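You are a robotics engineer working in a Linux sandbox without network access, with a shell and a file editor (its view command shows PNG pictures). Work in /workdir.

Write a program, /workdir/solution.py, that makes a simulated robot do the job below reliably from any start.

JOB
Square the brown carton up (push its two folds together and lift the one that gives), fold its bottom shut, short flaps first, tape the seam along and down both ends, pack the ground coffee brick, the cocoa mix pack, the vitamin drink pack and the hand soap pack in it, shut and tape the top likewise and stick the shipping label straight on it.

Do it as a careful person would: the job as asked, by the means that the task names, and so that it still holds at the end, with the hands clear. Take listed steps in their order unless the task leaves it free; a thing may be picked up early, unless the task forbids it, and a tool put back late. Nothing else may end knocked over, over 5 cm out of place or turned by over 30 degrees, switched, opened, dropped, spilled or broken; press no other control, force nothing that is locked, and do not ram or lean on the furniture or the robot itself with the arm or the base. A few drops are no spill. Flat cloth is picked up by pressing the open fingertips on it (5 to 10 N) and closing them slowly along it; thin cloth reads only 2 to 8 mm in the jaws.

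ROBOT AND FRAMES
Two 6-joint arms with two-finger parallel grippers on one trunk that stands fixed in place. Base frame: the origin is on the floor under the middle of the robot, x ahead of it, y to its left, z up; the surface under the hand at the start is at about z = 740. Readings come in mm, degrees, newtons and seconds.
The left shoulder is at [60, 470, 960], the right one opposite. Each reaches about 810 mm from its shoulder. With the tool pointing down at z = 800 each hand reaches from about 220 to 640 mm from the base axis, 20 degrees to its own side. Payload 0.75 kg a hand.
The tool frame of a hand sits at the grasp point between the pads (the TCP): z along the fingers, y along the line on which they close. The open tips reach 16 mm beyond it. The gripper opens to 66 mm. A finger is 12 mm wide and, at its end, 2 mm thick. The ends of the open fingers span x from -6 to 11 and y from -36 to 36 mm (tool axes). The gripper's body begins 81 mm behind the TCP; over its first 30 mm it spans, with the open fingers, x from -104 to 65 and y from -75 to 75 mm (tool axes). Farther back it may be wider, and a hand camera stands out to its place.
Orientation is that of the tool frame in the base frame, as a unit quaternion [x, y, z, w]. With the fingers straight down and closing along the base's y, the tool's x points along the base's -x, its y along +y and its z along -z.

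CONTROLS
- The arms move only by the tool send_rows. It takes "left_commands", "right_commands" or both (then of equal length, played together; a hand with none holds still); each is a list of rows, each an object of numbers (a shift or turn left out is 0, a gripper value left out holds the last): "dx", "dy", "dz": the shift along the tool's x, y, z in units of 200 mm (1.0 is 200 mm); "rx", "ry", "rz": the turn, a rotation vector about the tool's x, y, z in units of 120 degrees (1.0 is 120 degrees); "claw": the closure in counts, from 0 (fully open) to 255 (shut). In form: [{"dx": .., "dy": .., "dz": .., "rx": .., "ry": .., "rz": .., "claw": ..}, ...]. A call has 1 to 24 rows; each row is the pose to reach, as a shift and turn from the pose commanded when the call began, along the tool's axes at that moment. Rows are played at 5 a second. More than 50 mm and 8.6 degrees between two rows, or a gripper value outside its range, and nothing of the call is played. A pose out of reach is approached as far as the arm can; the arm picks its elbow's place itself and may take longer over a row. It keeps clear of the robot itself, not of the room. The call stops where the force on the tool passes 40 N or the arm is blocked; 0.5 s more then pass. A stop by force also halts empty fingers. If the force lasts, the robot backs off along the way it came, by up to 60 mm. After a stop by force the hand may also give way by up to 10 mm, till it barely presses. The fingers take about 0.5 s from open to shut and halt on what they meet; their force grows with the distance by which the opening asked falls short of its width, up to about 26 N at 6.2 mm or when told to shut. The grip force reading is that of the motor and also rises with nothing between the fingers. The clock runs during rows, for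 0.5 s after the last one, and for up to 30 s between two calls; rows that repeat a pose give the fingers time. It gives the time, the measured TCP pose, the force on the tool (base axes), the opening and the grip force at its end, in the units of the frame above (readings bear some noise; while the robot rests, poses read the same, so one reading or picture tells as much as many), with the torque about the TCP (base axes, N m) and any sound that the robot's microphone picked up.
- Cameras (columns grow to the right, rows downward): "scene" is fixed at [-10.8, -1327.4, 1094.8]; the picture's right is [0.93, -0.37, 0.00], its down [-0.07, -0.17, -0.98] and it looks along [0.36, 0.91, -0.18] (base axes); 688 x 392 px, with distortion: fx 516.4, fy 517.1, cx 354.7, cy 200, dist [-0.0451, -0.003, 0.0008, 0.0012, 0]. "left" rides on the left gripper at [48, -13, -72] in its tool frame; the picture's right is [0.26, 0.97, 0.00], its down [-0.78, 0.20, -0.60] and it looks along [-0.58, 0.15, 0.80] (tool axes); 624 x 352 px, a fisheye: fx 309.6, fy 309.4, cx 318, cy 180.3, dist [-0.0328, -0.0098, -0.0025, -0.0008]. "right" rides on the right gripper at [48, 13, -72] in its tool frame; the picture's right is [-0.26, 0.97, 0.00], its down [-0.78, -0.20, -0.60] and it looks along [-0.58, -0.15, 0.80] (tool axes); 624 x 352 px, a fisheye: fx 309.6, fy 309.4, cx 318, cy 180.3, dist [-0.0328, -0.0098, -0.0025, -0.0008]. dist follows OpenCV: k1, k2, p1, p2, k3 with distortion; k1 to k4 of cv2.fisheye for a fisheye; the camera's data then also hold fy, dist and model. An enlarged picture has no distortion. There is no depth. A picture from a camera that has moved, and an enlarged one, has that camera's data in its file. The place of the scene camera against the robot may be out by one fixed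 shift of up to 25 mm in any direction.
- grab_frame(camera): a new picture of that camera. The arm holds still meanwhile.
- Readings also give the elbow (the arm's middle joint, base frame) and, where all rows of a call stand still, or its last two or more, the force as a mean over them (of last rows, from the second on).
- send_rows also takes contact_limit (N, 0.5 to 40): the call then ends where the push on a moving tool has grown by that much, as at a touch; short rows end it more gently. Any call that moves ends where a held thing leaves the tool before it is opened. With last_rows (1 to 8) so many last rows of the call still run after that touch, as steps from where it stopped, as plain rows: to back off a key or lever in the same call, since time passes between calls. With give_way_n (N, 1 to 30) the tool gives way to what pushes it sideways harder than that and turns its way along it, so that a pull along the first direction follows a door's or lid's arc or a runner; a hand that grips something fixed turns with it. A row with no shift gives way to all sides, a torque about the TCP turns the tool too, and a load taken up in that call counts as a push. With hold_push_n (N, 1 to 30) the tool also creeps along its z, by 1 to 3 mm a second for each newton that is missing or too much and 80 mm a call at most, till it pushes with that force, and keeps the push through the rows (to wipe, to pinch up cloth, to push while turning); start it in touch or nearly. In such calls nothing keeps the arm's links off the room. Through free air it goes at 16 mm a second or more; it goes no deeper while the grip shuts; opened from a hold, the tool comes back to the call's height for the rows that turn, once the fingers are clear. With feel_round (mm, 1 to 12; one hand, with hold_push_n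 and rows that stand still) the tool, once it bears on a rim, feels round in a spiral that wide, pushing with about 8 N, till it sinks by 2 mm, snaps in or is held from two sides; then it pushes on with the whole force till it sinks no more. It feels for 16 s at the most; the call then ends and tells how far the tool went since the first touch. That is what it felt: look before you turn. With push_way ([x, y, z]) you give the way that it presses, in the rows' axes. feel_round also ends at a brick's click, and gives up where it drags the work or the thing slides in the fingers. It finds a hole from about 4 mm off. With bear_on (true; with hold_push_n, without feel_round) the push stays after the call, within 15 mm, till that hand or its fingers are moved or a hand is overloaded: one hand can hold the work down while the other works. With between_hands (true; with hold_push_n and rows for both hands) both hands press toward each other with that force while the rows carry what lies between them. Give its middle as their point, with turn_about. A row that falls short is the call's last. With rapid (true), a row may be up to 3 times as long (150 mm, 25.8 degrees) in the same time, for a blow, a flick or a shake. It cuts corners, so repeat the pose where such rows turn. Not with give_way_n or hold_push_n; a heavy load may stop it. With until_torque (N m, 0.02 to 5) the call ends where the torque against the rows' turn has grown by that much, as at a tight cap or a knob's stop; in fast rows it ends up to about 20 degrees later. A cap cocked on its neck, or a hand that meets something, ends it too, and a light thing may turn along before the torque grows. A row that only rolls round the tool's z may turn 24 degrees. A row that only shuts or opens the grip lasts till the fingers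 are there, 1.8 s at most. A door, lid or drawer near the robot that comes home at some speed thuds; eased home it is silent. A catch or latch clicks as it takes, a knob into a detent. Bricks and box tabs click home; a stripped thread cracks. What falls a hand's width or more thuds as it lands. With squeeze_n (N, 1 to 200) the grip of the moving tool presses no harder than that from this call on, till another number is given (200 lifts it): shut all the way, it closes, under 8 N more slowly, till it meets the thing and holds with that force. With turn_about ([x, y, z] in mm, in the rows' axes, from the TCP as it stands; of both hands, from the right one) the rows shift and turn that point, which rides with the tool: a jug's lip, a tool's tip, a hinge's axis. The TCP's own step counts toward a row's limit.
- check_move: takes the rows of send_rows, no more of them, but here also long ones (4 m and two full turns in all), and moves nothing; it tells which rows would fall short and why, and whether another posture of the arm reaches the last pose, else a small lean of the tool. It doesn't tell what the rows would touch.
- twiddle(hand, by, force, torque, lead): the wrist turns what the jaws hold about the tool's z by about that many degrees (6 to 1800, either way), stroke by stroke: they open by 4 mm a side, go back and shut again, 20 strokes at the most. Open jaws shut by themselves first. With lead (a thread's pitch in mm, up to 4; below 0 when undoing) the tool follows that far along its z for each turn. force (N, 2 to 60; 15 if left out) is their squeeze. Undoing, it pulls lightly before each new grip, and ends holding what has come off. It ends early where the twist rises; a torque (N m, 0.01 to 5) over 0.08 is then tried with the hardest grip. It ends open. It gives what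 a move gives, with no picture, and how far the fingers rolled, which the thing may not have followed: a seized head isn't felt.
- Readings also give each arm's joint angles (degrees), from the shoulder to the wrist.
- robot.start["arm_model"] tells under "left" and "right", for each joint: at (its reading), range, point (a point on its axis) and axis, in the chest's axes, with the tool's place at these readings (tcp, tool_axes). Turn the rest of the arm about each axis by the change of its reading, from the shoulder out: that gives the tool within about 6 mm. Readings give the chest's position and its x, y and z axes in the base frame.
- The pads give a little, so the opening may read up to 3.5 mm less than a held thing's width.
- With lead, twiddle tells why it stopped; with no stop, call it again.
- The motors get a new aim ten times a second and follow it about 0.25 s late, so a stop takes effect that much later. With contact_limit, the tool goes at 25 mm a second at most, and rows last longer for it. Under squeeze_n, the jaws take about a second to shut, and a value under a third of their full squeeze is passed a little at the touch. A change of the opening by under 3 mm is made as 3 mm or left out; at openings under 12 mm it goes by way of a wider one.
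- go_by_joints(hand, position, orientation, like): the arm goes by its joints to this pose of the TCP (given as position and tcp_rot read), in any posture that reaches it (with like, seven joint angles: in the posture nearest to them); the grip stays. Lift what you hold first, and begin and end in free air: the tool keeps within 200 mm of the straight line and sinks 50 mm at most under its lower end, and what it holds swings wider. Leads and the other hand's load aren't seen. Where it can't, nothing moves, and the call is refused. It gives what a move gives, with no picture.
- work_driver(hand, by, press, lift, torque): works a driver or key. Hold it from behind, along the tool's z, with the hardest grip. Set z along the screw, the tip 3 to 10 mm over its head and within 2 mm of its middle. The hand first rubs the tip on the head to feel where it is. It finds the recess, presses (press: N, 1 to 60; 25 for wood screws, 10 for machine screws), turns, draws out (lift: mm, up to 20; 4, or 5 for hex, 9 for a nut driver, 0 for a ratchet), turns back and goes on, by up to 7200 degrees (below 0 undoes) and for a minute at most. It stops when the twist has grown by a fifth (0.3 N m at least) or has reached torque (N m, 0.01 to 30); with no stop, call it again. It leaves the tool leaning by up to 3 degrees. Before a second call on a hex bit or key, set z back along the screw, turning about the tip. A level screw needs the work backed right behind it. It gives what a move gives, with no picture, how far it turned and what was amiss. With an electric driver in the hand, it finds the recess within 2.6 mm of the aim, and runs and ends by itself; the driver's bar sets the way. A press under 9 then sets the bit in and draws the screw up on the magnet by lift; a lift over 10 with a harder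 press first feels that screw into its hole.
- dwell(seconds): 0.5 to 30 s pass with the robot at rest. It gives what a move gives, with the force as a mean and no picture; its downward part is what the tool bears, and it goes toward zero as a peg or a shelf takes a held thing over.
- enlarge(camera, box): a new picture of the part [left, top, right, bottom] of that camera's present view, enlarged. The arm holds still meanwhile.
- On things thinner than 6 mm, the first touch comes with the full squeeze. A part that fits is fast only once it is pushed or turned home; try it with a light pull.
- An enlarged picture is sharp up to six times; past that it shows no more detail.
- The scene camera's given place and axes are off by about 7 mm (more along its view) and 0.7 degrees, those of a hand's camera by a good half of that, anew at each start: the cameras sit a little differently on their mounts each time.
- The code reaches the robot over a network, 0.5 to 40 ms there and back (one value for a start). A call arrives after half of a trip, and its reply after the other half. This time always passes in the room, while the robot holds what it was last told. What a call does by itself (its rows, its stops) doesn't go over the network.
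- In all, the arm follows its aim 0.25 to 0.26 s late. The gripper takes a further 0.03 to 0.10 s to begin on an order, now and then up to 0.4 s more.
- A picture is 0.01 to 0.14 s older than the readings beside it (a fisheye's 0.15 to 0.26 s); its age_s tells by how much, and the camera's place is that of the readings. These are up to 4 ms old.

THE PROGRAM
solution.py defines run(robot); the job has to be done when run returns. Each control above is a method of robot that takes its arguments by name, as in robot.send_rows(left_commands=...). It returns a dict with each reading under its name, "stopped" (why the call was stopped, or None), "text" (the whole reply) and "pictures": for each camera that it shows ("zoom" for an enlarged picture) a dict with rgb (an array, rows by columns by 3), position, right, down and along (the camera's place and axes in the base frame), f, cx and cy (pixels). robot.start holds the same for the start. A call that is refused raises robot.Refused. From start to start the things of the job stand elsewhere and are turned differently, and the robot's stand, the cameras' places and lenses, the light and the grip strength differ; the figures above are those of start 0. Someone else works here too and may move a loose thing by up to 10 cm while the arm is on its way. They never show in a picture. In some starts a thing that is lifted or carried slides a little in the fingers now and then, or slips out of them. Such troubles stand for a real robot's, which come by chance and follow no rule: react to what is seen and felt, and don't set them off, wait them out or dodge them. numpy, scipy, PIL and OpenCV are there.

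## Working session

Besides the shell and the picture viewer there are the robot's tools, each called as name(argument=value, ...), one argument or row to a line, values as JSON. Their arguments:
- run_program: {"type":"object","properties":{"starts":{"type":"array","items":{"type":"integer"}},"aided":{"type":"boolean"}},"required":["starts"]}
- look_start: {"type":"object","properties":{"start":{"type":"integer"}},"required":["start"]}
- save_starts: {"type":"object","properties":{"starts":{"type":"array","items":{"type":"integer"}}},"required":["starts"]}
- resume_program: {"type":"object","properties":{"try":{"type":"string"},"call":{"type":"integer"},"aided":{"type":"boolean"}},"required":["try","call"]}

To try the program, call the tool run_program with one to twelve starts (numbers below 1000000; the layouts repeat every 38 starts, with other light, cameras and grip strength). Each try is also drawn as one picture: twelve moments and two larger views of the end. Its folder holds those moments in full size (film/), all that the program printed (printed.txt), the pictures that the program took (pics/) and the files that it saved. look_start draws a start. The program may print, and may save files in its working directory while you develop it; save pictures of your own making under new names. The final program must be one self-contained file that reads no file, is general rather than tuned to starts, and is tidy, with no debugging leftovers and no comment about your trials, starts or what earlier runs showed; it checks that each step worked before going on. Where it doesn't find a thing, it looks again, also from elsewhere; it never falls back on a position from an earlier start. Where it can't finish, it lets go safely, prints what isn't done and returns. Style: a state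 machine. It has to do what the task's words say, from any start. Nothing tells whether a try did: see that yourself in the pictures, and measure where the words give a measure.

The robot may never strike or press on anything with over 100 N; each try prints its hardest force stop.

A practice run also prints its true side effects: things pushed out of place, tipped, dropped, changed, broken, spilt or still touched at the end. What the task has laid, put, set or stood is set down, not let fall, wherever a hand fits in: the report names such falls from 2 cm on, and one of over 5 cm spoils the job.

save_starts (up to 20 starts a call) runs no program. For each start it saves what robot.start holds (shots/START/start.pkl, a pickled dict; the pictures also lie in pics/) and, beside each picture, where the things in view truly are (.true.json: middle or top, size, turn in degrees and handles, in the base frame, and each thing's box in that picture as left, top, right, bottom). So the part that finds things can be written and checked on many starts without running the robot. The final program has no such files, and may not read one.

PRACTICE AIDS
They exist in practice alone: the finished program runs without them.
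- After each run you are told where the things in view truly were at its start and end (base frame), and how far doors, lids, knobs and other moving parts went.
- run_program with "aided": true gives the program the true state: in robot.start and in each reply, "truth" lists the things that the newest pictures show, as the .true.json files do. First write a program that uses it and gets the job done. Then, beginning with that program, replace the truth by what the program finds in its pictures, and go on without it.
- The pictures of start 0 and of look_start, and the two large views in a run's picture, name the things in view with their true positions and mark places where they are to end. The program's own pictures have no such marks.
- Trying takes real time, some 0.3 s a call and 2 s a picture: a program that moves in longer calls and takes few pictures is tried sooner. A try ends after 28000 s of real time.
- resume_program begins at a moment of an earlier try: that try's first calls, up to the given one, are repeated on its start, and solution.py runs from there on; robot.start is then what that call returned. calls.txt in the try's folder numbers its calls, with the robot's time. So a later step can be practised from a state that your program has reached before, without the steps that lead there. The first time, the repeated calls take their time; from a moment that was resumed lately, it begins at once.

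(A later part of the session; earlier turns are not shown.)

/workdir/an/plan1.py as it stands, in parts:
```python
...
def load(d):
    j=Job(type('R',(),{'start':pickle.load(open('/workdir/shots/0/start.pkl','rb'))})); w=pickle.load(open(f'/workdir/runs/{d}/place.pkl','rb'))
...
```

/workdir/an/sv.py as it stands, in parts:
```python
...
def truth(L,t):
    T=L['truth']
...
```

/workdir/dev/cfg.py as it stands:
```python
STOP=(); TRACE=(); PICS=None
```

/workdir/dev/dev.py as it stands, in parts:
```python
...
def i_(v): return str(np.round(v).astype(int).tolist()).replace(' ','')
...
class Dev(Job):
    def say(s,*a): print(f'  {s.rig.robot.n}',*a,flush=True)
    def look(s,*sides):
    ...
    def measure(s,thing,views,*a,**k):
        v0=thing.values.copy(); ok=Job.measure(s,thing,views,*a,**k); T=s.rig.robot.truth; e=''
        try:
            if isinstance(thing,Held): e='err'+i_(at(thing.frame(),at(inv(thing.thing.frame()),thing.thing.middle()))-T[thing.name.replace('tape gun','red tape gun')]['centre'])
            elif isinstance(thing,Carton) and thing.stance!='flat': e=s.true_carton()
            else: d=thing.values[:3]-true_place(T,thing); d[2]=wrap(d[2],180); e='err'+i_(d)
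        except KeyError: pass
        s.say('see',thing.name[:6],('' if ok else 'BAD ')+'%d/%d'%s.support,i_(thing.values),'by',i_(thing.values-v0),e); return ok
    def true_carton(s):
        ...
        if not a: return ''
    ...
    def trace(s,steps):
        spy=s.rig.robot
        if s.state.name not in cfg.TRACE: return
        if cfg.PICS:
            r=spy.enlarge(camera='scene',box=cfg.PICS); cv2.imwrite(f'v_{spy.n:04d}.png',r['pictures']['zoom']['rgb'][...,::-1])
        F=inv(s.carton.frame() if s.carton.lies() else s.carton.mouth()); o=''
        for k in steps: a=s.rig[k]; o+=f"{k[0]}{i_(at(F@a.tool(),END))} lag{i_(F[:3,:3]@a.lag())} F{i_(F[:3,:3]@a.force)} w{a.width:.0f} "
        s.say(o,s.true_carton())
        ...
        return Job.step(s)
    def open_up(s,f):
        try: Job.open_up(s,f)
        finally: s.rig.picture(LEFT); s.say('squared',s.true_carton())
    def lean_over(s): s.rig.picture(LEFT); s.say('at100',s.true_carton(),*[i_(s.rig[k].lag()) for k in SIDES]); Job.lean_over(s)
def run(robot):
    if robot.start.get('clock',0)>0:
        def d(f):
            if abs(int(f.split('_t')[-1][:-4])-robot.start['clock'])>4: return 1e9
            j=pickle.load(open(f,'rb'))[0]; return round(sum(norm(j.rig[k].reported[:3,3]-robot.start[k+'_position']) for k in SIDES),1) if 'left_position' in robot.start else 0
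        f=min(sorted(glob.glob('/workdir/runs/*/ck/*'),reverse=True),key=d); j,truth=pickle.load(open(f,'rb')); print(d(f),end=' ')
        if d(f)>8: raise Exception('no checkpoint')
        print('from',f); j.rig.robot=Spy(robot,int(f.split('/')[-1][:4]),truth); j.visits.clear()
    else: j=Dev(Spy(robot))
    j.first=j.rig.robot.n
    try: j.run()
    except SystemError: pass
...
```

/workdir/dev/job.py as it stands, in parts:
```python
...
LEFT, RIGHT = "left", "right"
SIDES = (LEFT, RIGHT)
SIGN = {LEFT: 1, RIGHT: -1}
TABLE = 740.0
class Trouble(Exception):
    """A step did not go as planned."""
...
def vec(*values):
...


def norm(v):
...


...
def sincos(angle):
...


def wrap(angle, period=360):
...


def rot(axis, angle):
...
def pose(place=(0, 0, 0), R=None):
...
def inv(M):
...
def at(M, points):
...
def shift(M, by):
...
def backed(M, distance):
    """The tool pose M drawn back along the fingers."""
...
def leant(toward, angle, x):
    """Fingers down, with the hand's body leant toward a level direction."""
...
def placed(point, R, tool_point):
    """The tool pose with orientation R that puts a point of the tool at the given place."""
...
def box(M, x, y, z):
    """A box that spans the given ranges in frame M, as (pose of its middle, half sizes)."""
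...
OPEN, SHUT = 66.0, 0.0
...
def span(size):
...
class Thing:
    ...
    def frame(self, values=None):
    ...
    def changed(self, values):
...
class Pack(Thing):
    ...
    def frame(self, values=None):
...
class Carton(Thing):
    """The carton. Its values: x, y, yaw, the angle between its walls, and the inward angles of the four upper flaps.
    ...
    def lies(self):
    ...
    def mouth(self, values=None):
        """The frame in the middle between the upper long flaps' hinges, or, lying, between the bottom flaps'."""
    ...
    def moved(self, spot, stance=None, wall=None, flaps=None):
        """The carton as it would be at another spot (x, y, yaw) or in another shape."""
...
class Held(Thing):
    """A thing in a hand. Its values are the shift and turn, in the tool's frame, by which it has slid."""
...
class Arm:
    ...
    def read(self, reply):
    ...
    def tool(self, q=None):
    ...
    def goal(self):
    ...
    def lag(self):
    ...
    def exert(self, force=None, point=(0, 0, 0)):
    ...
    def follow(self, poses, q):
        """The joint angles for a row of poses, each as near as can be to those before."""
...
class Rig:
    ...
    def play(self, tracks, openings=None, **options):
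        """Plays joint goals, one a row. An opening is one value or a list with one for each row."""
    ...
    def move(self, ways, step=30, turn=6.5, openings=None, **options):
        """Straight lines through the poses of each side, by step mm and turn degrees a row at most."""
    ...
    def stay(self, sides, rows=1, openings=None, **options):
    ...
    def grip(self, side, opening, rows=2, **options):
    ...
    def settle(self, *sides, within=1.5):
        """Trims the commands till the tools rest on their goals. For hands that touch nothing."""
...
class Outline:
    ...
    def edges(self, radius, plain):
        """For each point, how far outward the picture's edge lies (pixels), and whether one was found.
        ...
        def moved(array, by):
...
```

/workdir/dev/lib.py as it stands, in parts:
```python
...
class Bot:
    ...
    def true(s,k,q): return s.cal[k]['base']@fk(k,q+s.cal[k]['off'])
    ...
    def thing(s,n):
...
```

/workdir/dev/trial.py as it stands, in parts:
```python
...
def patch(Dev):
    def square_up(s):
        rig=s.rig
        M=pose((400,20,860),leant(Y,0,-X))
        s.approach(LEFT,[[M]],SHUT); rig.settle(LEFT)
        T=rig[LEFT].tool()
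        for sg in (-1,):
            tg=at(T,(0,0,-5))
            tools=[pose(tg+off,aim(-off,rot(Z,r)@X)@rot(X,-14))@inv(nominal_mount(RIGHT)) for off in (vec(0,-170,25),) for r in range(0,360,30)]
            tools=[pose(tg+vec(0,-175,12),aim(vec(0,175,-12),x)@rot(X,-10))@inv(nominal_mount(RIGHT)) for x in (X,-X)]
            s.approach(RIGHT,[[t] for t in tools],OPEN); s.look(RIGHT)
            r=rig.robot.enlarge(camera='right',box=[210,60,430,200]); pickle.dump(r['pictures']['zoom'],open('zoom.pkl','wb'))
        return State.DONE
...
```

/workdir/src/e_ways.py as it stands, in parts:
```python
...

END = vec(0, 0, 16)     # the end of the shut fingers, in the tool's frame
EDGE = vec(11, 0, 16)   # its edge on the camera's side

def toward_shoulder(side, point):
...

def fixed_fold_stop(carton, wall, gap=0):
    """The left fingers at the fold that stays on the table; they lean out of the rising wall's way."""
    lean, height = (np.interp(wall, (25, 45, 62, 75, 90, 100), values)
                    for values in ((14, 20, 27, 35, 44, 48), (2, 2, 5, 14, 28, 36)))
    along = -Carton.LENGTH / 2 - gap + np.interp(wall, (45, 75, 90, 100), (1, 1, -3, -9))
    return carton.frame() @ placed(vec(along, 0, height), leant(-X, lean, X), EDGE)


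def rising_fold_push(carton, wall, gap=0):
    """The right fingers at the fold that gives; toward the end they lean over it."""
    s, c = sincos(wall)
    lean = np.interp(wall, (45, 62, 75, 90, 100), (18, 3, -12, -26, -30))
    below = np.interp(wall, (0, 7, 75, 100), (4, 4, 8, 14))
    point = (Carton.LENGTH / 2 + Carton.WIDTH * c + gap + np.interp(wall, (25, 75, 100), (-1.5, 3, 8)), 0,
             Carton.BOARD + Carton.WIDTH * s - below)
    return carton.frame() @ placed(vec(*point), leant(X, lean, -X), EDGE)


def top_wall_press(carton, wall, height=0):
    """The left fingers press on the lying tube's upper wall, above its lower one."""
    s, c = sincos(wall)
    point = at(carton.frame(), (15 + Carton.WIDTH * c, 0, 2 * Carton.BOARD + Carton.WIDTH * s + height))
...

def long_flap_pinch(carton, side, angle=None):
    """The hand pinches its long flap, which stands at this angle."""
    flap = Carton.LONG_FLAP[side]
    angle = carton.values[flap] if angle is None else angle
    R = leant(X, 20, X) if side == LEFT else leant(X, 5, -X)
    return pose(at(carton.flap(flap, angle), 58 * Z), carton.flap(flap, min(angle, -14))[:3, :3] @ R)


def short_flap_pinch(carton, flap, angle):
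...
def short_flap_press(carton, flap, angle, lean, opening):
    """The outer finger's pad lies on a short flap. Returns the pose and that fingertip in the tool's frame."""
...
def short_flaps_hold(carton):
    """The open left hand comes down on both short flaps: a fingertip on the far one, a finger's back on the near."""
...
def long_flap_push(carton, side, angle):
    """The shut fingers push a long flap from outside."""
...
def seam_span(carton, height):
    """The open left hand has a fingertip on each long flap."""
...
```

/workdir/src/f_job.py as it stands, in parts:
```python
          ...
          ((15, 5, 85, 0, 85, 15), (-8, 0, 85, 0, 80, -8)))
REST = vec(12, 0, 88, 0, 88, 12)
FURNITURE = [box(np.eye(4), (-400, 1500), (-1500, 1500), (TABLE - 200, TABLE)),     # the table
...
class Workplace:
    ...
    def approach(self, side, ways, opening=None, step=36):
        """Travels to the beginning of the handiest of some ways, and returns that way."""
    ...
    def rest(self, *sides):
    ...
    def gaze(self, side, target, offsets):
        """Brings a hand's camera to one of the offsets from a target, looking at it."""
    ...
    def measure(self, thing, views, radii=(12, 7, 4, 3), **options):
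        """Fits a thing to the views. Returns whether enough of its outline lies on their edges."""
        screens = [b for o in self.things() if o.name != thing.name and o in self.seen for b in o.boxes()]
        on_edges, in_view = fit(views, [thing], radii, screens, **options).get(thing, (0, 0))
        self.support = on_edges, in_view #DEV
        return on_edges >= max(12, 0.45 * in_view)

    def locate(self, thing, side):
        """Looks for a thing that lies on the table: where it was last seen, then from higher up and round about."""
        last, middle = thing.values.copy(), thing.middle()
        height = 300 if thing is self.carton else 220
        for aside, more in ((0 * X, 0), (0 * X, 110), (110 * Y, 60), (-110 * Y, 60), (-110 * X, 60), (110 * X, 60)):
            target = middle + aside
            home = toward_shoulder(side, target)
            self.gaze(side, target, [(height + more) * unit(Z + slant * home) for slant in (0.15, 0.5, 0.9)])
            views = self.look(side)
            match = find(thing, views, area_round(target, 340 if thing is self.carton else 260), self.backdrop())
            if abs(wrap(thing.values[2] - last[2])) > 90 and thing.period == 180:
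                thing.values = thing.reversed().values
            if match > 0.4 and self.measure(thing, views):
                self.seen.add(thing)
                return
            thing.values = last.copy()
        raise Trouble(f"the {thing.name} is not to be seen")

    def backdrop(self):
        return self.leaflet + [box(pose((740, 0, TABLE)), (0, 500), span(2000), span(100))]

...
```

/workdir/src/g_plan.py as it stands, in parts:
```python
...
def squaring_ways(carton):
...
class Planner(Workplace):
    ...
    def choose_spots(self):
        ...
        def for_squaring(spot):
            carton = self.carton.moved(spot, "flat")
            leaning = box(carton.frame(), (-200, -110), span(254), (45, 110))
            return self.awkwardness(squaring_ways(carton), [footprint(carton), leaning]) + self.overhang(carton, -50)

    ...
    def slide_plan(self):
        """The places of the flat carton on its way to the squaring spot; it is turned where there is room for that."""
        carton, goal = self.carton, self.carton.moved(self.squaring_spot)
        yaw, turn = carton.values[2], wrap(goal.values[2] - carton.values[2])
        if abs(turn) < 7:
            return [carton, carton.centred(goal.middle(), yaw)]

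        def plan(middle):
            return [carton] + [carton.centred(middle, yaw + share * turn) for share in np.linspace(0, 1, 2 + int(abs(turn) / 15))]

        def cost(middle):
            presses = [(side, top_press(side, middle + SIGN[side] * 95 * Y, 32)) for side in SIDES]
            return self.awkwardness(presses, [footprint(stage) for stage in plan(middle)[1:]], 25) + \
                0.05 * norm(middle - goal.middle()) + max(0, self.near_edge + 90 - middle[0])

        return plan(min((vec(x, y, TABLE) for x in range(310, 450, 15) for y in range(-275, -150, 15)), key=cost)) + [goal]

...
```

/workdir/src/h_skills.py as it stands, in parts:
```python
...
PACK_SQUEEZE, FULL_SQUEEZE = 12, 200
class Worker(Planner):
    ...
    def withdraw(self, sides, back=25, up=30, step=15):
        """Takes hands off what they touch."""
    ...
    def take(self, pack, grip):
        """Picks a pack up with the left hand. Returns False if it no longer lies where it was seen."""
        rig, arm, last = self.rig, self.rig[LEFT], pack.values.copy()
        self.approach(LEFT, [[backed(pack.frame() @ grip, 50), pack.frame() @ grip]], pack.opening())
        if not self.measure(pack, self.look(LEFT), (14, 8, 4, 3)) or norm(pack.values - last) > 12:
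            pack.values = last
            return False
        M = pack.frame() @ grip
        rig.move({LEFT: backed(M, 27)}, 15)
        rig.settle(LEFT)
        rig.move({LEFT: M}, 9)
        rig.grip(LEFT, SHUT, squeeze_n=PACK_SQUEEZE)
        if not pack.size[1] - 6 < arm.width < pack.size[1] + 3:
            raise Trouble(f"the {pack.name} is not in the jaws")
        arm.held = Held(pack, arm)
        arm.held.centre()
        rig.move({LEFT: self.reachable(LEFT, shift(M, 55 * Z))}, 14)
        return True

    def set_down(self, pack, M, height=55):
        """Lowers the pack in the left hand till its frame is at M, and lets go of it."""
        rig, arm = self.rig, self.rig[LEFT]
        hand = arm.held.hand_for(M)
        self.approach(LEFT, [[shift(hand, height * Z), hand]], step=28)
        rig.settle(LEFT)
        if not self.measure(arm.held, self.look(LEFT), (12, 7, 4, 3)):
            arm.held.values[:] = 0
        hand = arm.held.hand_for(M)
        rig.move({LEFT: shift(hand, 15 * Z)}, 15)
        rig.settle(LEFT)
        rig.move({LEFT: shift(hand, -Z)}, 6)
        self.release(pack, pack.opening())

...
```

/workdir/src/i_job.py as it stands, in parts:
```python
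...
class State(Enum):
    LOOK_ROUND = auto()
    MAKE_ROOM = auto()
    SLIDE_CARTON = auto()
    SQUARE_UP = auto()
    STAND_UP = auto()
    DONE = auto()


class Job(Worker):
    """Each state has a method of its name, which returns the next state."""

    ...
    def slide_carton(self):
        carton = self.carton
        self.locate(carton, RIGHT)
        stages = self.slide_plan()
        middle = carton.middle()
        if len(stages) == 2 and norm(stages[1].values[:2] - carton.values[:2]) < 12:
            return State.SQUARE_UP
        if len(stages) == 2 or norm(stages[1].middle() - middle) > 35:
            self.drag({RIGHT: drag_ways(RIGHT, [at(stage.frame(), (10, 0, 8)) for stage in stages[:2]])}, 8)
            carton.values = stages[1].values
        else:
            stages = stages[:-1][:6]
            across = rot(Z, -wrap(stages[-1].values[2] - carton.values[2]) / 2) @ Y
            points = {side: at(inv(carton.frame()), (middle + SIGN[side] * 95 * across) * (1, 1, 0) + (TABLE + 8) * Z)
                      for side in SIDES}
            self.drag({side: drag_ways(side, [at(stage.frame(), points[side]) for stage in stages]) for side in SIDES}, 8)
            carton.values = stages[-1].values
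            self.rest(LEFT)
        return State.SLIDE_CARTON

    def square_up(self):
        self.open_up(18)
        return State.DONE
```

View /workdir/pics/s.png

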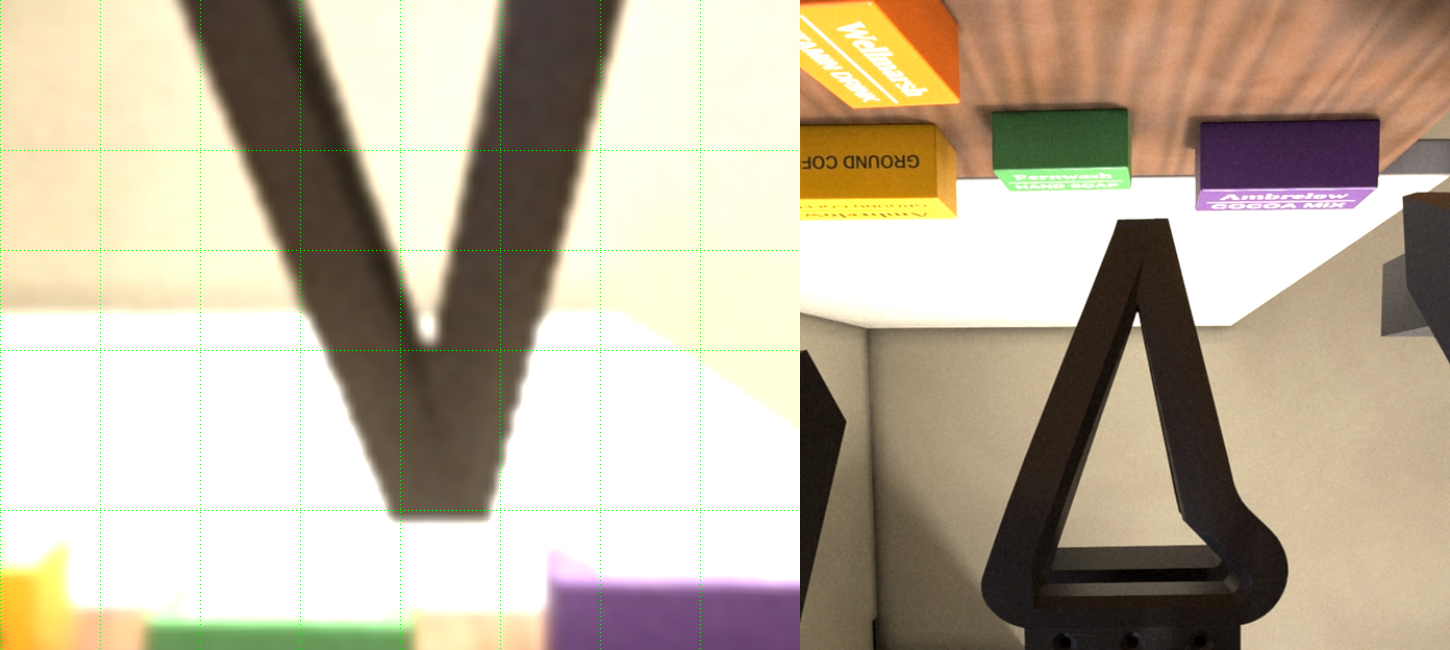

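```bash
cd /workdir; grep -n "def frame" -A22 dev/lib.py; grep -n "def fs" -A10 dev/lib.py; grep -n "def arc" -A3 dev/lib.py; grep -n "def leant" -A4 dev/lib.py;  grep -n "def gunat" -A6 dev/lib.py; python3 - <<'E'
import json
t=json.load(open('/workdir/shots/0/pics/000_scene.true.json')) if 0 else None
import glob
f=glob.glob('/workdir/shots/0/**/*scene*.true.json',recursive=True)[0]
for x in json.load(open(f)) if isinstance(json.load(open(f)),list) else json.load(open(f))['things']:
    if 'wall' in x['name'] or 'carton'==x['name'][-6:] or 'label' in x['name'] or 'coffee' in x['name'] or 'tape' in x['name'] or 'inside' in x['name']: print({k:v for k,v in x.items() if k!='box'})
E
```

```text
235:def frame(b,end='bottom'):
236-    hs=[hinge(b,n+' '+end)[0] for n in ('front','back','left','right')]
237-    c=np.mean(hs,0); c[2]=(hs[0][2]+hs[1][2])/2; u=hinge(b,'back '+end)[1]*[1,1,0]; u=unit(u*np.sign(u[0])); return c,u,np.cross(Z,u)
223:def fs(b,tag=''):
224-    b.pic('scene'); t=b.truth; c=t['brown carton']
225-    print(b.n,tag,*[f"{k[0]}{np.round(ap(b.pose(k),END)).astype(int)} F{np.round(b.force(k)).astype(int)} w{b.width(k):.0f}" for k in SIDES],"|",c["centre"],c['yaw'],c['tilt'],' '.join(f"{n[13]}{n.split()[3][0].upper()}={v['now']:.0f}{'' if n in b.fresh else '?'}" for n,v in sorted(t.items()) if 'now' in v and 'back wall' not in n and 'right wall' not in n))
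226-def ok(b,r):
227-    if r['stopped']: fs(b,'STOP'); b.zoom([400,-150,900],600); raise Exception('stopped')
228-def leant(az,deg,flip=1):
229-    """hand's body displaced toward az; flip 1: fisheye on the upper side"""
230-    a=unit(az); s,c=sc(deg); return aimx(-s*a-c*Z,-a*flip)
231-def both(L): return {k:[d[k] for d in L] for k in SIDES}
232-def arc(h,n,phi,r): s,c=sc(phi); return h+r*(s*n+c*Z)
233-def goto(b,k,W,claw=None,up=40):
232:def arc(h,n,phi,r): s,c=sc(phi); return h+r*(s*n+c*Z)
233-def goto(b,k,W,claw=None,up=40):
234-    q=plan(b,k,W); b.swing(k,shift(W[0],[0,0,up]),like=q,claws={} if claw is None else {k:claw})
235-def frame(b,end='bottom'):
228:def leant(az,deg,flip=1):
229-    """hand's body displaced toward az; flip 1: fisheye on the upper side"""
230-    a=unit(az); s,c=sc(deg); return aimx(-s*a-c*Z,-a*flip)
231-def both(L): return {k:[d[k] for d in L] for k in SIDES}
232-def arc(h,n,phi,r): s,c=sc(phi); return h+r*(s*n+c*Z)
170:def gunat(p,d,alpha,up=Z):
171-    d=unit(d); s,c=sc(alpha); u=-(c*d+s*up); w=-(s*d-c*up)
172-    return T(p,np.column_stack([u,w,np.cross(u,w)]))
173-def refit_gun(b,k='right'):
174-    """practice only: correct the in-hand pose from the truth of centre and handle"""
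175-    t=b.truth['red tape gun']; G=b.pose(k)@inv(b.mem['H']); c=ap(G,[-142,51,0]); h=ap(G,[-235,34,0])
176-    a=unit(c-h); e=unit(np.array(t['centre'])-t['handles'][0]); R=Rot.from_rotvec(np.cross(a,e)).as_matrix()
{'name': 'brown carton', 'centre': [420.0, -235.0, 742.0], 'size': [220.0, 101.0, 4.0], 'yaw': -90.0, 'tilt': 0, 'foot_top_z': [740.0, 743.0]}
{'name': 'ground coffee brick', 'centre': [357.0, -82.0, 760.0], 'size': [100.0, 52.0, 40.0], 'yaw': -180.0, 'tilt': 0, 'foot_top_z': [740.0, 780.0]}
{'name': 'brown carton inside', 'top': [375.0, -235.0, 818.0], 'size': [208.0, 138.0], 'yaw': -90.0}
{'name': 'shipping label', 'centre': [545.0, 0.0, 815.0], 'size': [76.0, 114.0, 0.0], 'yaw': -90.0, 'tilt': 0, 'foot_top_z': [814.0, 816.0]}
{'name': 'label feeder', 'centre': [571.0, 0.0, 777.0], 'size': [120.0, 118.0, 75.0], 'yaw': -90.0, 'tilt': 0, 'foot_top_z': [740.0, 815.0]}
{'name': 'brown carton back wall', 'centre': [420.0, -385.0, 751.0], 'moves': 'turns', 'axis': [-1.0, 0.0, 0.0], 'pivot': [420.0, -495.0, 749.0], 'now': 178.0, 'shut_open': [90.0, 0.0]}
{'name': 'brown carton left wall', 'centre': [420.0, -200.0, 748.0], 'moves': 'turns', 'axis': [-1.0, 0.0, 0.0], 'pivot': [420.0, -275.0, 749.0], 'now': 2.0, 'shut_open': [90.0, 0.0]}
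{'name': 'brown carton right wall', 'centre': [420.0, -420.0, 744.0], 'moves': 'turns', 'axis': [-1.0, 0.0, 0.0], 'pivot': [420.0, -345.0, 743.0], 'now': 2.0, 'shut_open': [90.0, 0.0]}
```

```bash
cd /workdir; python3 - <<'E'
import re
p='src/e_ways.py'; s=open(p).read()
a=s.index('def fixed_fold_stop'); b=s.index('def long_flap_pinch')
s=s[:a]+'''def fixed_fold_stop(carton, wall, gap=0):
    """The left fingers at the fold that stays on the table; they lean out of the rising wall's way."""
    lean, height = (np.interp(wall, (45, 62, 75, 90), values) for values in ((20, 27, 35, 44), (3, 5, 14, 28)))
    along = -Carton.LENGTH / 2 - gap + np.interp(wall, (62, 90), (0, -4))
    return carton.frame() @ placed(vec(along, 0, height), leant(-X, lean, X), EDGE)


def rising_fold_push(carton, wall, gap=0):
    """The right fingers in the fold that gives; toward the end they lean over it."""
    s, c = sincos(wall)
    point = vec(Carton.LENGTH / 2 + Carton.WIDTH * c + gap, 0,
                Carton.BOARD + Carton.WIDTH * s - np.interp(wall, (2, 25), (0.8, 3)))
    return carton.frame() @ placed(point, leant(X, np.interp(wall, (35, 62, 75, 90), (22, 3, -12, -22)), -X), EDGE)


def turning_pinch(carton, flap, angle, lean):
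    """The right hand pinches the long flap by which it stands the tube up."""
    return pose(at(carton.flap(flap, 0), 54 * Z), carton.flap(flap, angle)[:3, :3] @ leant(-X, lean, -X))


'''+s[b:]
s=s.replace('''END = vec(0, 0, 16)     # the end of the shut fingers, in the tool's frame
EDGE = vec(11, 0, 16)   # its edge on the camera's side''','''END = vec(0, 0, 16)         # the end of the shut fingers, in the tool's frame
EDGE = vec(8.5, 0, 16)      # its edge on the camera's side''')
open(p,'w').write(s)

p='src/g_plan.py'; s=open(p).read()
s=s.replace('''    return [(LEFT, fixed_fold_stop(carton, wall)) for wall in (2, 100)] + \\
           [(RIGHT, rising_fold_push(carton, wall)) for wall in (2, 60, 100)] + [(LEFT, top_wall_press(carton, 100, 20))]''','''    return [(LEFT, fixed_fold_stop(carton, wall)) for wall in (2, 90)] + \\
           [(RIGHT, rising_fold_push(carton, wall)) for wall in (2, 60, 100, 135)]''')
s=s.replace("leaning = box(carton.frame(), (-200, -110), span(254), (45, 110))","leaning = box(carton.frame(), (-190, -110), span(254), (45, 110))")
open(p,'w').write(s)

p='src/f_job.py'; s=open(p).read()
s=s.replace('''        """Fits a thing to the views. Returns whether enough of its outline lies on their edges."""''','''        """Fits a thing to the views. Returns the share of its silhouette that lies on their edges."""''')
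s=s.replace("return on_edges >= max(12, 0.45 * in_view)","return on_edges / max(in_view, 25)")
s=s.replace("if match > 0.4 and self.measure(thing, views):","if match > 0.4 and self.measure(thing, views) > FITS:")
s=s.replace("REST = vec(","FITS = 0.45     # the share of a silhouette that has to lie on edges\nREST = vec(")
s=s.replace('''    def backdrop(self):''','''    def inspect(self, side, guesses=()):
        """Measures the opened carton's place and folds. Guesses are other shapes that it may have."""
        carton, last = self.carton, self.carton.values.copy()
        for height, slant in ((250, 0.5), (320, 0.3), (220, 0.9)):
            target = carton.mouth()[:3, 3] * (1, 1, 0) + min(carton.mouth()[2, 3], TABLE + 130) * Z
            home = toward_shoulder(side, target)
            self.gaze(side, target, [height * (Z + slant * rot(Z, aside) @ home) for aside in (0, 25, -25)])
            views, twins = self.look(side), [carton.changed(last)] + [guess.changed(guess.values) for guess in guesses]
            share, twin = max(((self.measure(twin, views, (30, 20, 12, 7, 4, 3), plain=0.15), twin) for twin in twins),
                              key=lambda result: result[0])
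            if share > FITS:
                carton.values, carton.stance = twin.values, twin.stance
                return
        raise Trouble("the carton is not to be seen as it should be")

    def backdrop(self):''')
open(p,'w').write(s)

p='src/h_skills.py'; s=open(p).read()
s=s.replace("if not self.measure(pack, self.look(LEFT), (14, 8, 4, 3)) or","if self.measure(pack, self.look(LEFT), (14, 8, 4, 3)) < FITS or")
s=s.replace("if not self.measure(arm.held, self.look(LEFT), (12, 7, 4, 3)):","if self.measure(arm.held, self.look(LEFT), (12, 7, 4, 3)) < FITS:")
s=s[:s.index('    def open_up')]+'''    def meet_folds(self, wall, higher):
        """Brings the fingertips to the lying carton's two folds. At a flat one, the table tells the height."""
        rig, carton = self.rig, self.carton

        def hands(gap, height=0.0):
            return {LEFT: shift(fixed_fold_stop(carton, wall, gap), height * Z),
                    RIGHT: shift(rising_fold_push(carton, wall, gap), height * Z)}

        for side in SIDES:
            later = [M for hand, M in squaring_ways(carton) if hand == side]
            self.approach(side, [[hands(16, 30)[side], hands(0)[side]] + later[1:]], SHUT)
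        rig.move(hands(12, 7), 12)
        rig.settle(*SIDES, within=1)
        error = 0
        if carton.stance == "flat":
            for side in SIDES:
                rig[side].exert(-5 * Z, EDGE)
            rig.move({LEFT: hands(10, -1)[LEFT], RIGHT: hands(12, -5.5)[RIGHT]}, 4)
            error = np.clip(rig[RIGHT].lag()[2] - 1, -3, 3)
            rig[RIGHT].exert()
            rig.move({RIGHT: [hands(12, 10)[RIGHT], hands(10, error + higher)[RIGHT]]}, 6)
            rig.settle(RIGHT, within=1)
        rig.move({LEFT: hands(0, -1)[LEFT], RIGHT: hands(0, error + higher)[RIGHT]}, 3)

    def push_open(self, first):
        """Pushes the folds together and lifts the one that gives, till the walls stand upright."""
        rig, carton = self.rig, self.carton

        def squeeze(wall, share=1.0):
            push = share * np.interp(wall, (7, 14, 25, 45, 90), (19, 14, 9, 5, 3)) * carton.frame()[:3, 0]
            rig[LEFT].exert(push - np.interp(wall, (25, 62), (5, 0)) * Z, EDGE)
            rig[RIGHT].exert(-push - np.interp(wall, (45, 90), (0, 8)) * Z, EDGE)

        def apart():
            return norm(at(rig[LEFT].tool(), EDGE) - at(rig[RIGHT].tool(), EDGE))

        def go(*walls, step=7):
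            rig.move({LEFT: [fixed_fold_stop(carton, wall) for wall in walls],
                      RIGHT: [rising_fold_push(carton, wall) for wall in walls]}, step)

        for share in (0.5, 1):
            squeeze(first, share)
            rig.stay(SIDES, 2)
        before = apart()
        for wall in (wall for wall in (7, 14, 25, 35, 45, 54, 62, 69, 75, 83, 90) if wall > first + 3):
            squeeze(wall)
            go(wall)
            if wall == 35 and first < 10 and apart() > before - 7:
                go(20, 4, step=12)
                raise Trouble("the carton did not open")
        carton.stance, carton.values[Carton.WALL] = "tube", 90

    def lean_over(self):
        """Leans the walls over as far as they go, so that they spring back to about square."""
        rig, carton = self.rig, self.carton
        rig[LEFT].exert()
        rig[RIGHT].exert(-10 * Z - 2 * carton.frame()[:3, 0], EDGE)
        rig.move({LEFT: fixed_fold_stop(carton, 90, 35), RIGHT: rising_fold_push(carton, 96)}, 12)
        self.rest(LEFT)
        rig.move({RIGHT: [rising_fold_push(carton, wall) for wall in (105, 115, 125, 137)]}, 11)
        rig[RIGHT].exert(-4 * Z, EDGE)
        rig.move({RIGHT: [rising_fold_push(carton, wall) for wall in (125, 112, 100, 90)]}, 11)
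        rig[RIGHT].exert()
        rig.move({RIGHT: [shift(rising_fold_push(carton, 85, gap), up * Z) for gap, up in ((3, 4), (14, 14), (30, 45))]}, 7)
        carton.values[Carton.WALL] = 84

    def pinch(self, sides):
        """Shuts the jaws on flaps."""
        self.rig.stay(sides, 2, dict.fromkeys(sides, SHUT), squeeze_n=FULL_SQUEEZE)
        for side in sides:
            if not 0.8 < self.rig[side].width < 8:
                raise Trouble(f"the {side} hand has no flap in its jaws")

    def quarter_turn(self):
        """Lifts the lying tube by its upper bottom flap, and stands it on its top flaps."""
        rig, carton, arm = self.rig, self.carton, self.rig[RIGHT]
        standing = carton.moved(self.closing_spot, "upturned", flaps=(0, 0, 0, -8))
        ways = []
        for lean in (20, 10, 30):
            M = turning_pinch(carton, Carton.LEFT_FLAP, -20, lean)
            ways.append([shift(backed(M, 48), 8 * Z), backed(M, 30), M, shift(M, 80 * Z)])
        way = self.approach(RIGHT, ways, 50)
        end = turning_pinch(standing, Carton.RIGHT_FLAP, -10, (20, 10, 30)[[w is way for w in ways].index(True)])
        rig.move({RIGHT: way[1:3]}, 12)
        self.pinch([RIGHT])
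        arm.held = Held(standing, arm)
        arm.held.taken = inv(end) @ standing.frame()
        rig.move({RIGHT: way[3]}, 12)
        self.approach(RIGHT, [[shift(end, 45 * Z), end]], step=24)
        rig.settle(RIGHT)
        rig.move({RIGHT: [shift(end, 15 * Z), shift(end, -2 * Z)]}, 7)
        carton.stance, carton.values = standing.stance, standing.values
        rig.grip(RIGHT, 44, 3)
        arm.held = None
        self.withdraw([RIGHT], 60, 0)

    def set_right(self, spot):
        """Takes the standing carton by both long flaps, draws it to a spot, trues it up and spreads those flaps."""
        rig, carton = self.rig, self.carton
        angles = {side: carton.values[Carton.LONG_FLAP[side]] for side in SIDES}
        stages = [carton.changed(carton.values)]
        stages += [carton.moved(carton.values[:3] + share * (spot - carton.values[:3])) for share in (0.25, 0.5, 0.75, 1)]
        ways = {side: [shift(long_flap_pinch(stage, side), (0 < i < 4) * 2 * Z) for i, stage in enumerate(stages)]
                for side in SIDES}
        skew = carton.values[Carton.WALL] - 90
        for side in SIDES:
            ways[side] += [long_flap_pinch(carton.moved(spot, wall=wall), side) for wall in (90 - 10 * np.sign(skew), 90)]
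            ways[side] += [long_flap_pinch(carton.moved(spot, wall=90), side, angle)
                           for angle in (min(angles[side], -14), -35, -55, -75, -55, -36)]
            self.approach(side, [[backed(ways[side][0], 50)] + ways[side]], 44)
        rig.settle(*SIDES)
        rig.move({side: way[0] for side, way in ways.items()}, 12)
        self.pinch(SIDES)
        rig.move({side: way[1:] for side, way in ways.items()}, 12)
        carton.values = np.r_[spot, 90, carton.values[Carton.FAR:Carton.LEFT_FLAP], -35, -35]
        rig.stay(SIDES, 3, dict.fromkeys(SIDES, 40))
        self.withdraw(SIDES, 55, 0)

    def fold_short(self, flap):
        """Bends a short flap inward in the jaws, then presses it well past level so that it stays low."""
        rig, carton, arm = self.rig, self.carton, self.rig[RIGHT]
        angle = max(carton.values[flap], 0)
        start = pose(short_flap_pinch(carton, flap, angle)[:3, 3], short_flap_pinch(carton, flap, max(angle, 8))[:3, :3])
        bends = [short_flap_pinch(carton, flap, bend) for bend in (8, 25, 41, 57) if bend > angle]
        releases = [short_flap_press(carton, flap, 59, 57, opening) for opening in (20, 20, 42, 42, 64, 64)]
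        presses = [short_flap_press(carton, flap, bend, lean, 64)[0]
                   for bend, lean in ((70, 50), (80, 38), (92, 25), (110, 10), (122, 5), (100, 5), (90, 5))]
        leaves = [shift(presses[-2], 10 * Z), shift(presses[-1], 105 * Z)]
        self.approach(RIGHT, [[backed(start, 45), start] + bends + presses], 60)
        rig.move({RIGHT: [start] + bends[:1]}, 12)
        self.pinch([RIGHT])
        rig.move({RIGHT: bends[1:]}, 8)
        arm.exert(-3 * Z, releases[-1][1])
        rig.play({RIGHT: arm.follow([M for M, _ in releases], arm.goal_q)}, {RIGHT: [20, 20, 42, 42, 64, 64]})
        rig.move({RIGHT: presses[:-2]}, 7)
        arm.exert()
        rig.move({RIGHT: leaves}, 15)
        carton.values[flap] = 75

    def fold_long(self, side):
        """Pushes a long flap down from outside, and keeps it down."""
        rig, carton, flap = self.rig, self.carton, Carton.LONG_FLAP[side]
        outward = SIGN[side] * carton.mouth()[:3, 1]
        way = [long_flap_push(carton, side, angle) for angle in np.linspace(carton.values[flap] - 6, 90, 9)]
        self.approach(side, [[shift(way[0], 30 * outward)] + way], SHUT)
        rig.move({side: way[:-3]}, 8)
        rig[side].exert(-4 * Z - 3 * outward, END)
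        rig.move({side: way[-3:-1]}, 6)
        rig[side].exert(-9 * Z, END)
        rig.move({side: way[-1]}, 5)
        carton.values[flap] = 90

    def hold_shorts(self):
        rig, carton = self.rig, self.carton
        way = self.approach(LEFT, [short_flaps_hold(carton)], OPEN)
        rig.move({LEFT: way[1]}, 14)
        for force, M in ((4, way[2]), (8, way[3])):
            rig[LEFT].exert(-force * Z, END)
            rig.move({LEFT: M}, 6)
        carton.values[[Carton.FAR, Carton.NEAR]] = 95

    def span_seam(self):
        """The left hand takes over holding both long flaps down."""
        rig, carton = self.rig, self.carton
        rig[LEFT].exert()
        rig.move({LEFT: shift(rig[LEFT].goal(), 15 * carton.mouth()[:3, 1] + 75 * Z)}, 12)
        carton.values[Carton.LEFT_FLAP] = 50
        way = self.approach(LEFT, [[seam_span(carton, height) for height in (75, 55, 3)]], OPEN)
        rig.move({LEFT: way[1]}, 12)
        rig[LEFT].exert(-10 * Z, END)
        rig.move({LEFT: way[2]}, 7)
        carton.values[Carton.LEFT_FLAP] = 90
        rig[RIGHT].exert()
        rig.move({RIGHT: shift(rig[RIGHT].goal(), -70 * carton.mouth()[:3, 1] + 70 * Z)}, 18)
'''
open(p,'w').write(s)

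p='src/i_job.py'; s=open(p).read()
s=s.replace("    STAND_UP = auto()\n","    STAND_UP = auto()\n    SET_RIGHT = auto()\n    FOLD_SHORT_FLAPS = auto()\n    FOLD_LONG_FLAPS = auto()\n    FETCH_GUN = auto()\n")
s=s.replace("if len(stages) == 2 and norm(stages[1].values[:2] - carton.values[:2]) < 12:","if len(stages) == 2 and norm(stages[1].values[:2] - carton.values[:2]) < 15:")
s=s[:s.index('    def square_up')]+'''    def square_up(self):
        carton = self.carton
        wall = 2 if carton.stance == "flat" else carton.values[Carton.WALL]
        self.meet_folds(wall, (0, -2.5, 2.5)[(self.visits[self.state] - 1) % 3])
        self.push_open(wall)
        self.lean_over()
        self.inspect(RIGHT, [carton.moved(carton.values[:3], "tube", wall) for wall in (55, 28)] +
                     [carton.moved(carton.values[:3], "flat", 2)])
        return State.STAND_UP if carton.values[Carton.WALL] > 68 else State.SQUARE_UP

    def stand_up(self):
        self.quarter_turn()
        return State.SET_RIGHT

    def set_right(self):
        self.inspect(RIGHT)
        self.spread_at(self.closing_spot)
        self.rest(LEFT)
        return State.FOLD_SHORT_FLAPS

    def fold_short_flaps(self):
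        self.inspect(RIGHT)
        for flap in (Carton.FAR, Carton.NEAR):
            if self.carton.values[flap] < 50:
                self.fold_short(flap)
                return State.FOLD_SHORT_FLAPS
        return State.FOLD_LONG_FLAPS

    def fold_long_flaps(self):
        self.rest(RIGHT)
        self.hold_shorts()
        self.fold_long(RIGHT)
        self.withdraw([LEFT], 90, 15)
        self.fold_long(LEFT)
        self.span_seam()
        return State.FETCH_GUN

    def fetch_gun(self):
        self.inspect(RIGHT)
        return State.DONE
'''
open(p,'w').write(s)
p='src/h_skills.py'; s=open(p).read()
s=s.replace("def set_right(self, spot)","def spread_at(self, spot)")
open(p,'w').write(s)
p='src/g_plan.py'; s=open(p).read()
s=s.replace("if abs(turn) < 7:","if abs(turn) < 9:")
open(p,'w').write(s)

p='dev/dev.py'; s=open(p).read()
a=s.index("    def open_up"); b=s.index("def run(robot)")
s=s[:a]+'''    def true_values(s):
        T=s.rig.robot.truth; a=T['brown carton']; c=s.carton; th=T['brown carton left wall']['now']
        if c.lies(): return np.r_[a['centre'][:2],a['yaw'],th,0,0,0,0]
        end='top' if c.stance=='upright' else 'bottom'; yaw=wrap(a['yaw'],180); th=180-th if end=='top' else th; sn,cs=sincos(th)
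        mid=vec(*a['centre'])-rot(Z,yaw)@vec(75*cs,75*sn+1.8,0); names=('right','left','front','back') if end=='top' else ('left','right','front','back')
        return np.r_[mid[:2],yaw,th,[T.get(f'brown carton {n} {end} flap',{'now':np.nan})['now'] for n in names]]
    def inspect(s,side,guesses=()):
        try: Job.inspect(s,side,guesses)
        except Trouble as e:
            if not cfg.HELP: raise
            s.say('NOT SEEN',e)
        t=s.true_values(); s.say('inspected',i_(s.carton.values),'err',i_(np.nan_to_num(s.carton.values-t)),'tilt',s.rig.robot.truth['brown carton']['tilt'])
        if cfg.HELP: s.carton.values=np.where(np.isnan(t),s.carton.values,t)
'''+s[b:]
s=s.replace("elif isinstance(thing,Carton) and thing.stance!='flat': e=s.true_carton()","elif isinstance(thing,Carton) and s.carton.stance!='flat': return ok")
s=s.replace("('' if ok else 'BAD ')","('' if ok>FITS else 'BAD ')")
s=s.replace("F=inv(s.carton.frame() if s.carton.lies() else s.carton.mouth())","F=inv(s.carton.frame() if s.carton.lies() else s.carton.mouth())")
open(p,'w').write(s)
E
echo "STOP=(); TRACE=('SQUARE_UP','STAND_UP'); PICS=None; HELP=True" > dev/cfg.py; echo > dev/trial.py; ./build.sh
```

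```text
1945 dev/job.py
```

resume_program(
  try="062_start13",
  call=151,
  aided=true,
)

```text
start 13: the program ran to its end; ended at 338 s after 52 calls; force stops 0; side effects: wj carton right is still touched; wj carton left is still touched; picture: runs/067_start13/film.png
truly, at the start (base frame, mm): brown carton middle [380.0, -203.0, 742.0], turned 23.0 degrees; ground coffee brick middle [338.0, 23.0, 760.0], turned 2.0 degrees; brown carton inside top [398.0, -244.0, 818.0], turned 23.0 degrees; cocoa mix pack middle [322.0, 152.0, 758.0], turned -155.0 degrees; vitamin drink pack middle [494.0, 144.0, 755.0], turned 96.0 degrees; hand soap pack middle [437.0, 304.0, 755.0], turned -178.0 degrees; shipping label middle [603.0, 86.0, 815.0], turned -110.0 degrees; brown carton left wall middle [348.0, -216.0, 748.0], turned to 2.0 degrees (shut 90.0, open 0.0); brown carton left bottom flap middle [381.0, -295.0, 748.0], turned to 0.0 degrees (shut 90.0, open 0.0); brown carton front bottom flap middle [415.0, -285.0, 742.0], turned to 0.0 degrees (shut 90.0, open 0.0); brown carton left top flap middle [315.0, -138.0, 748.0], turned to 0.0 degrees (shut 90.0, open 0.0); brown carton back wall middle [518.0, -144.0, 751.0], turned to 178.0 degrees (shut 90.0, open 0.0); brown carton front top flap middle [346.0, -121.0, 742.0], turned to 0.0 degrees (shut 90.0, open 0.0); brown carton back bottom flap middle [553.0, -226.0, 751.0], turned to 0.0 degrees (shut 90.0, open 0.0); brown carton back top flap middle [484.0, -62.0, 751.0], turned to 0.0 degrees (shut 90.0, open 0.0); brown carton right bottom flap middle [584.0, -209.0, 744.0], turned to -0.0 degrees (shut 90.0, open 0.0)
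truly, at the end (base frame, mm): brown carton middle [343.0, -142.0, 744.0], turned -83.0 degrees; ground coffee brick middle [555.0, 326.0, 760.0], turned 0.0 degrees; brown carton inside top [299.0, -145.0, 821.0], turned -83.0 degrees; cocoa mix pack middle [316.0, 329.0, 758.0], turned -179.0 degrees; vitamin drink pack middle [494.0, 144.0, 755.0], turned 96.0 degrees; hand soap pack middle [437.0, 304.0, 755.0], turned -178.0 degrees; shipping label middle [603.0, 86.0, 815.0], turned -110.0 degrees; brown carton left wall middle [339.0, -107.0, 750.0], turned to 2.0 degrees (shut 90.0, open 0.0); brown carton right wall middle [364.0, -326.0, 751.0], turned to 2.0 degrees (shut 90.0, open 0.0); brown carton right bottom flap middle [280.0, -335.0, 751.0], turned to 0.1 degrees (shut 90.0, open 0.0); brown carton left top flap middle [423.0, -97.0, 750.0], turned to 0.2 degrees (shut 90.0, open 0.0); brown carton back wall middle [360.0, -290.0, 757.0], turned to 178.0 degrees (shut 90.0, open 0.0); brown carton left bottom flap middle [255.0, -116.0, 750.0], turned to 0.0 degrees (shut 90.0, open 0.0); brown carton right top flap middle [448.0, -316.0, 751.0], turned to 0.1 degrees (shut 90.0, open 0.0); brown carton back bottom flap middle [272.0, -300.0, 757.0], turned to 0.3 degrees (shut 90.0, open 0.0); brown carton front top flap middle [431.0, -132.0, 744.0], turned to 0.1 degrees (shut 90.0, open 0.0)
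truly, parts that move: brown carton left wall turns from 90 (shut) to 0 (open) degrees: 2 at the start, 2 to 2 on the way, 2 at the end; brown carton left bottom flap turns from 90 (shut) to 0 (open) degrees: 0 at the start, 0 to 0 on the way, 0 at the end; brown carton front bottom flap turns from 90 (shut) to 0 (open) degrees: 0 at the start, 0 to 0.1 on the way, 0.1 at the end; brown carton left top flap turns from 90 (shut) to 0 (open) degrees: 0 at the start, 0 to 0.2 on the way, 0.2 at the end; brown carton back wall turns from 90 (shut) to 0 (open) degrees: 178 at the start, 178 to 178 on the way, 178 at the end; brown carton front top flap turns from 90 (shut) to 0 (open) degrees: 0 at the start, 0 to 0.1 on the way, 0.1 at the end; brown carton back bottom flap turns from 90 (shut) to 0 (open) degrees: 0 at the start, 0 to 0.4 on the way, 0.3 at the end; brown carton back top flap turns from 90 (shut) to 0 (open) degrees: 0 at the start, 0 to 0.4 on the way, 0.3 at the end
```

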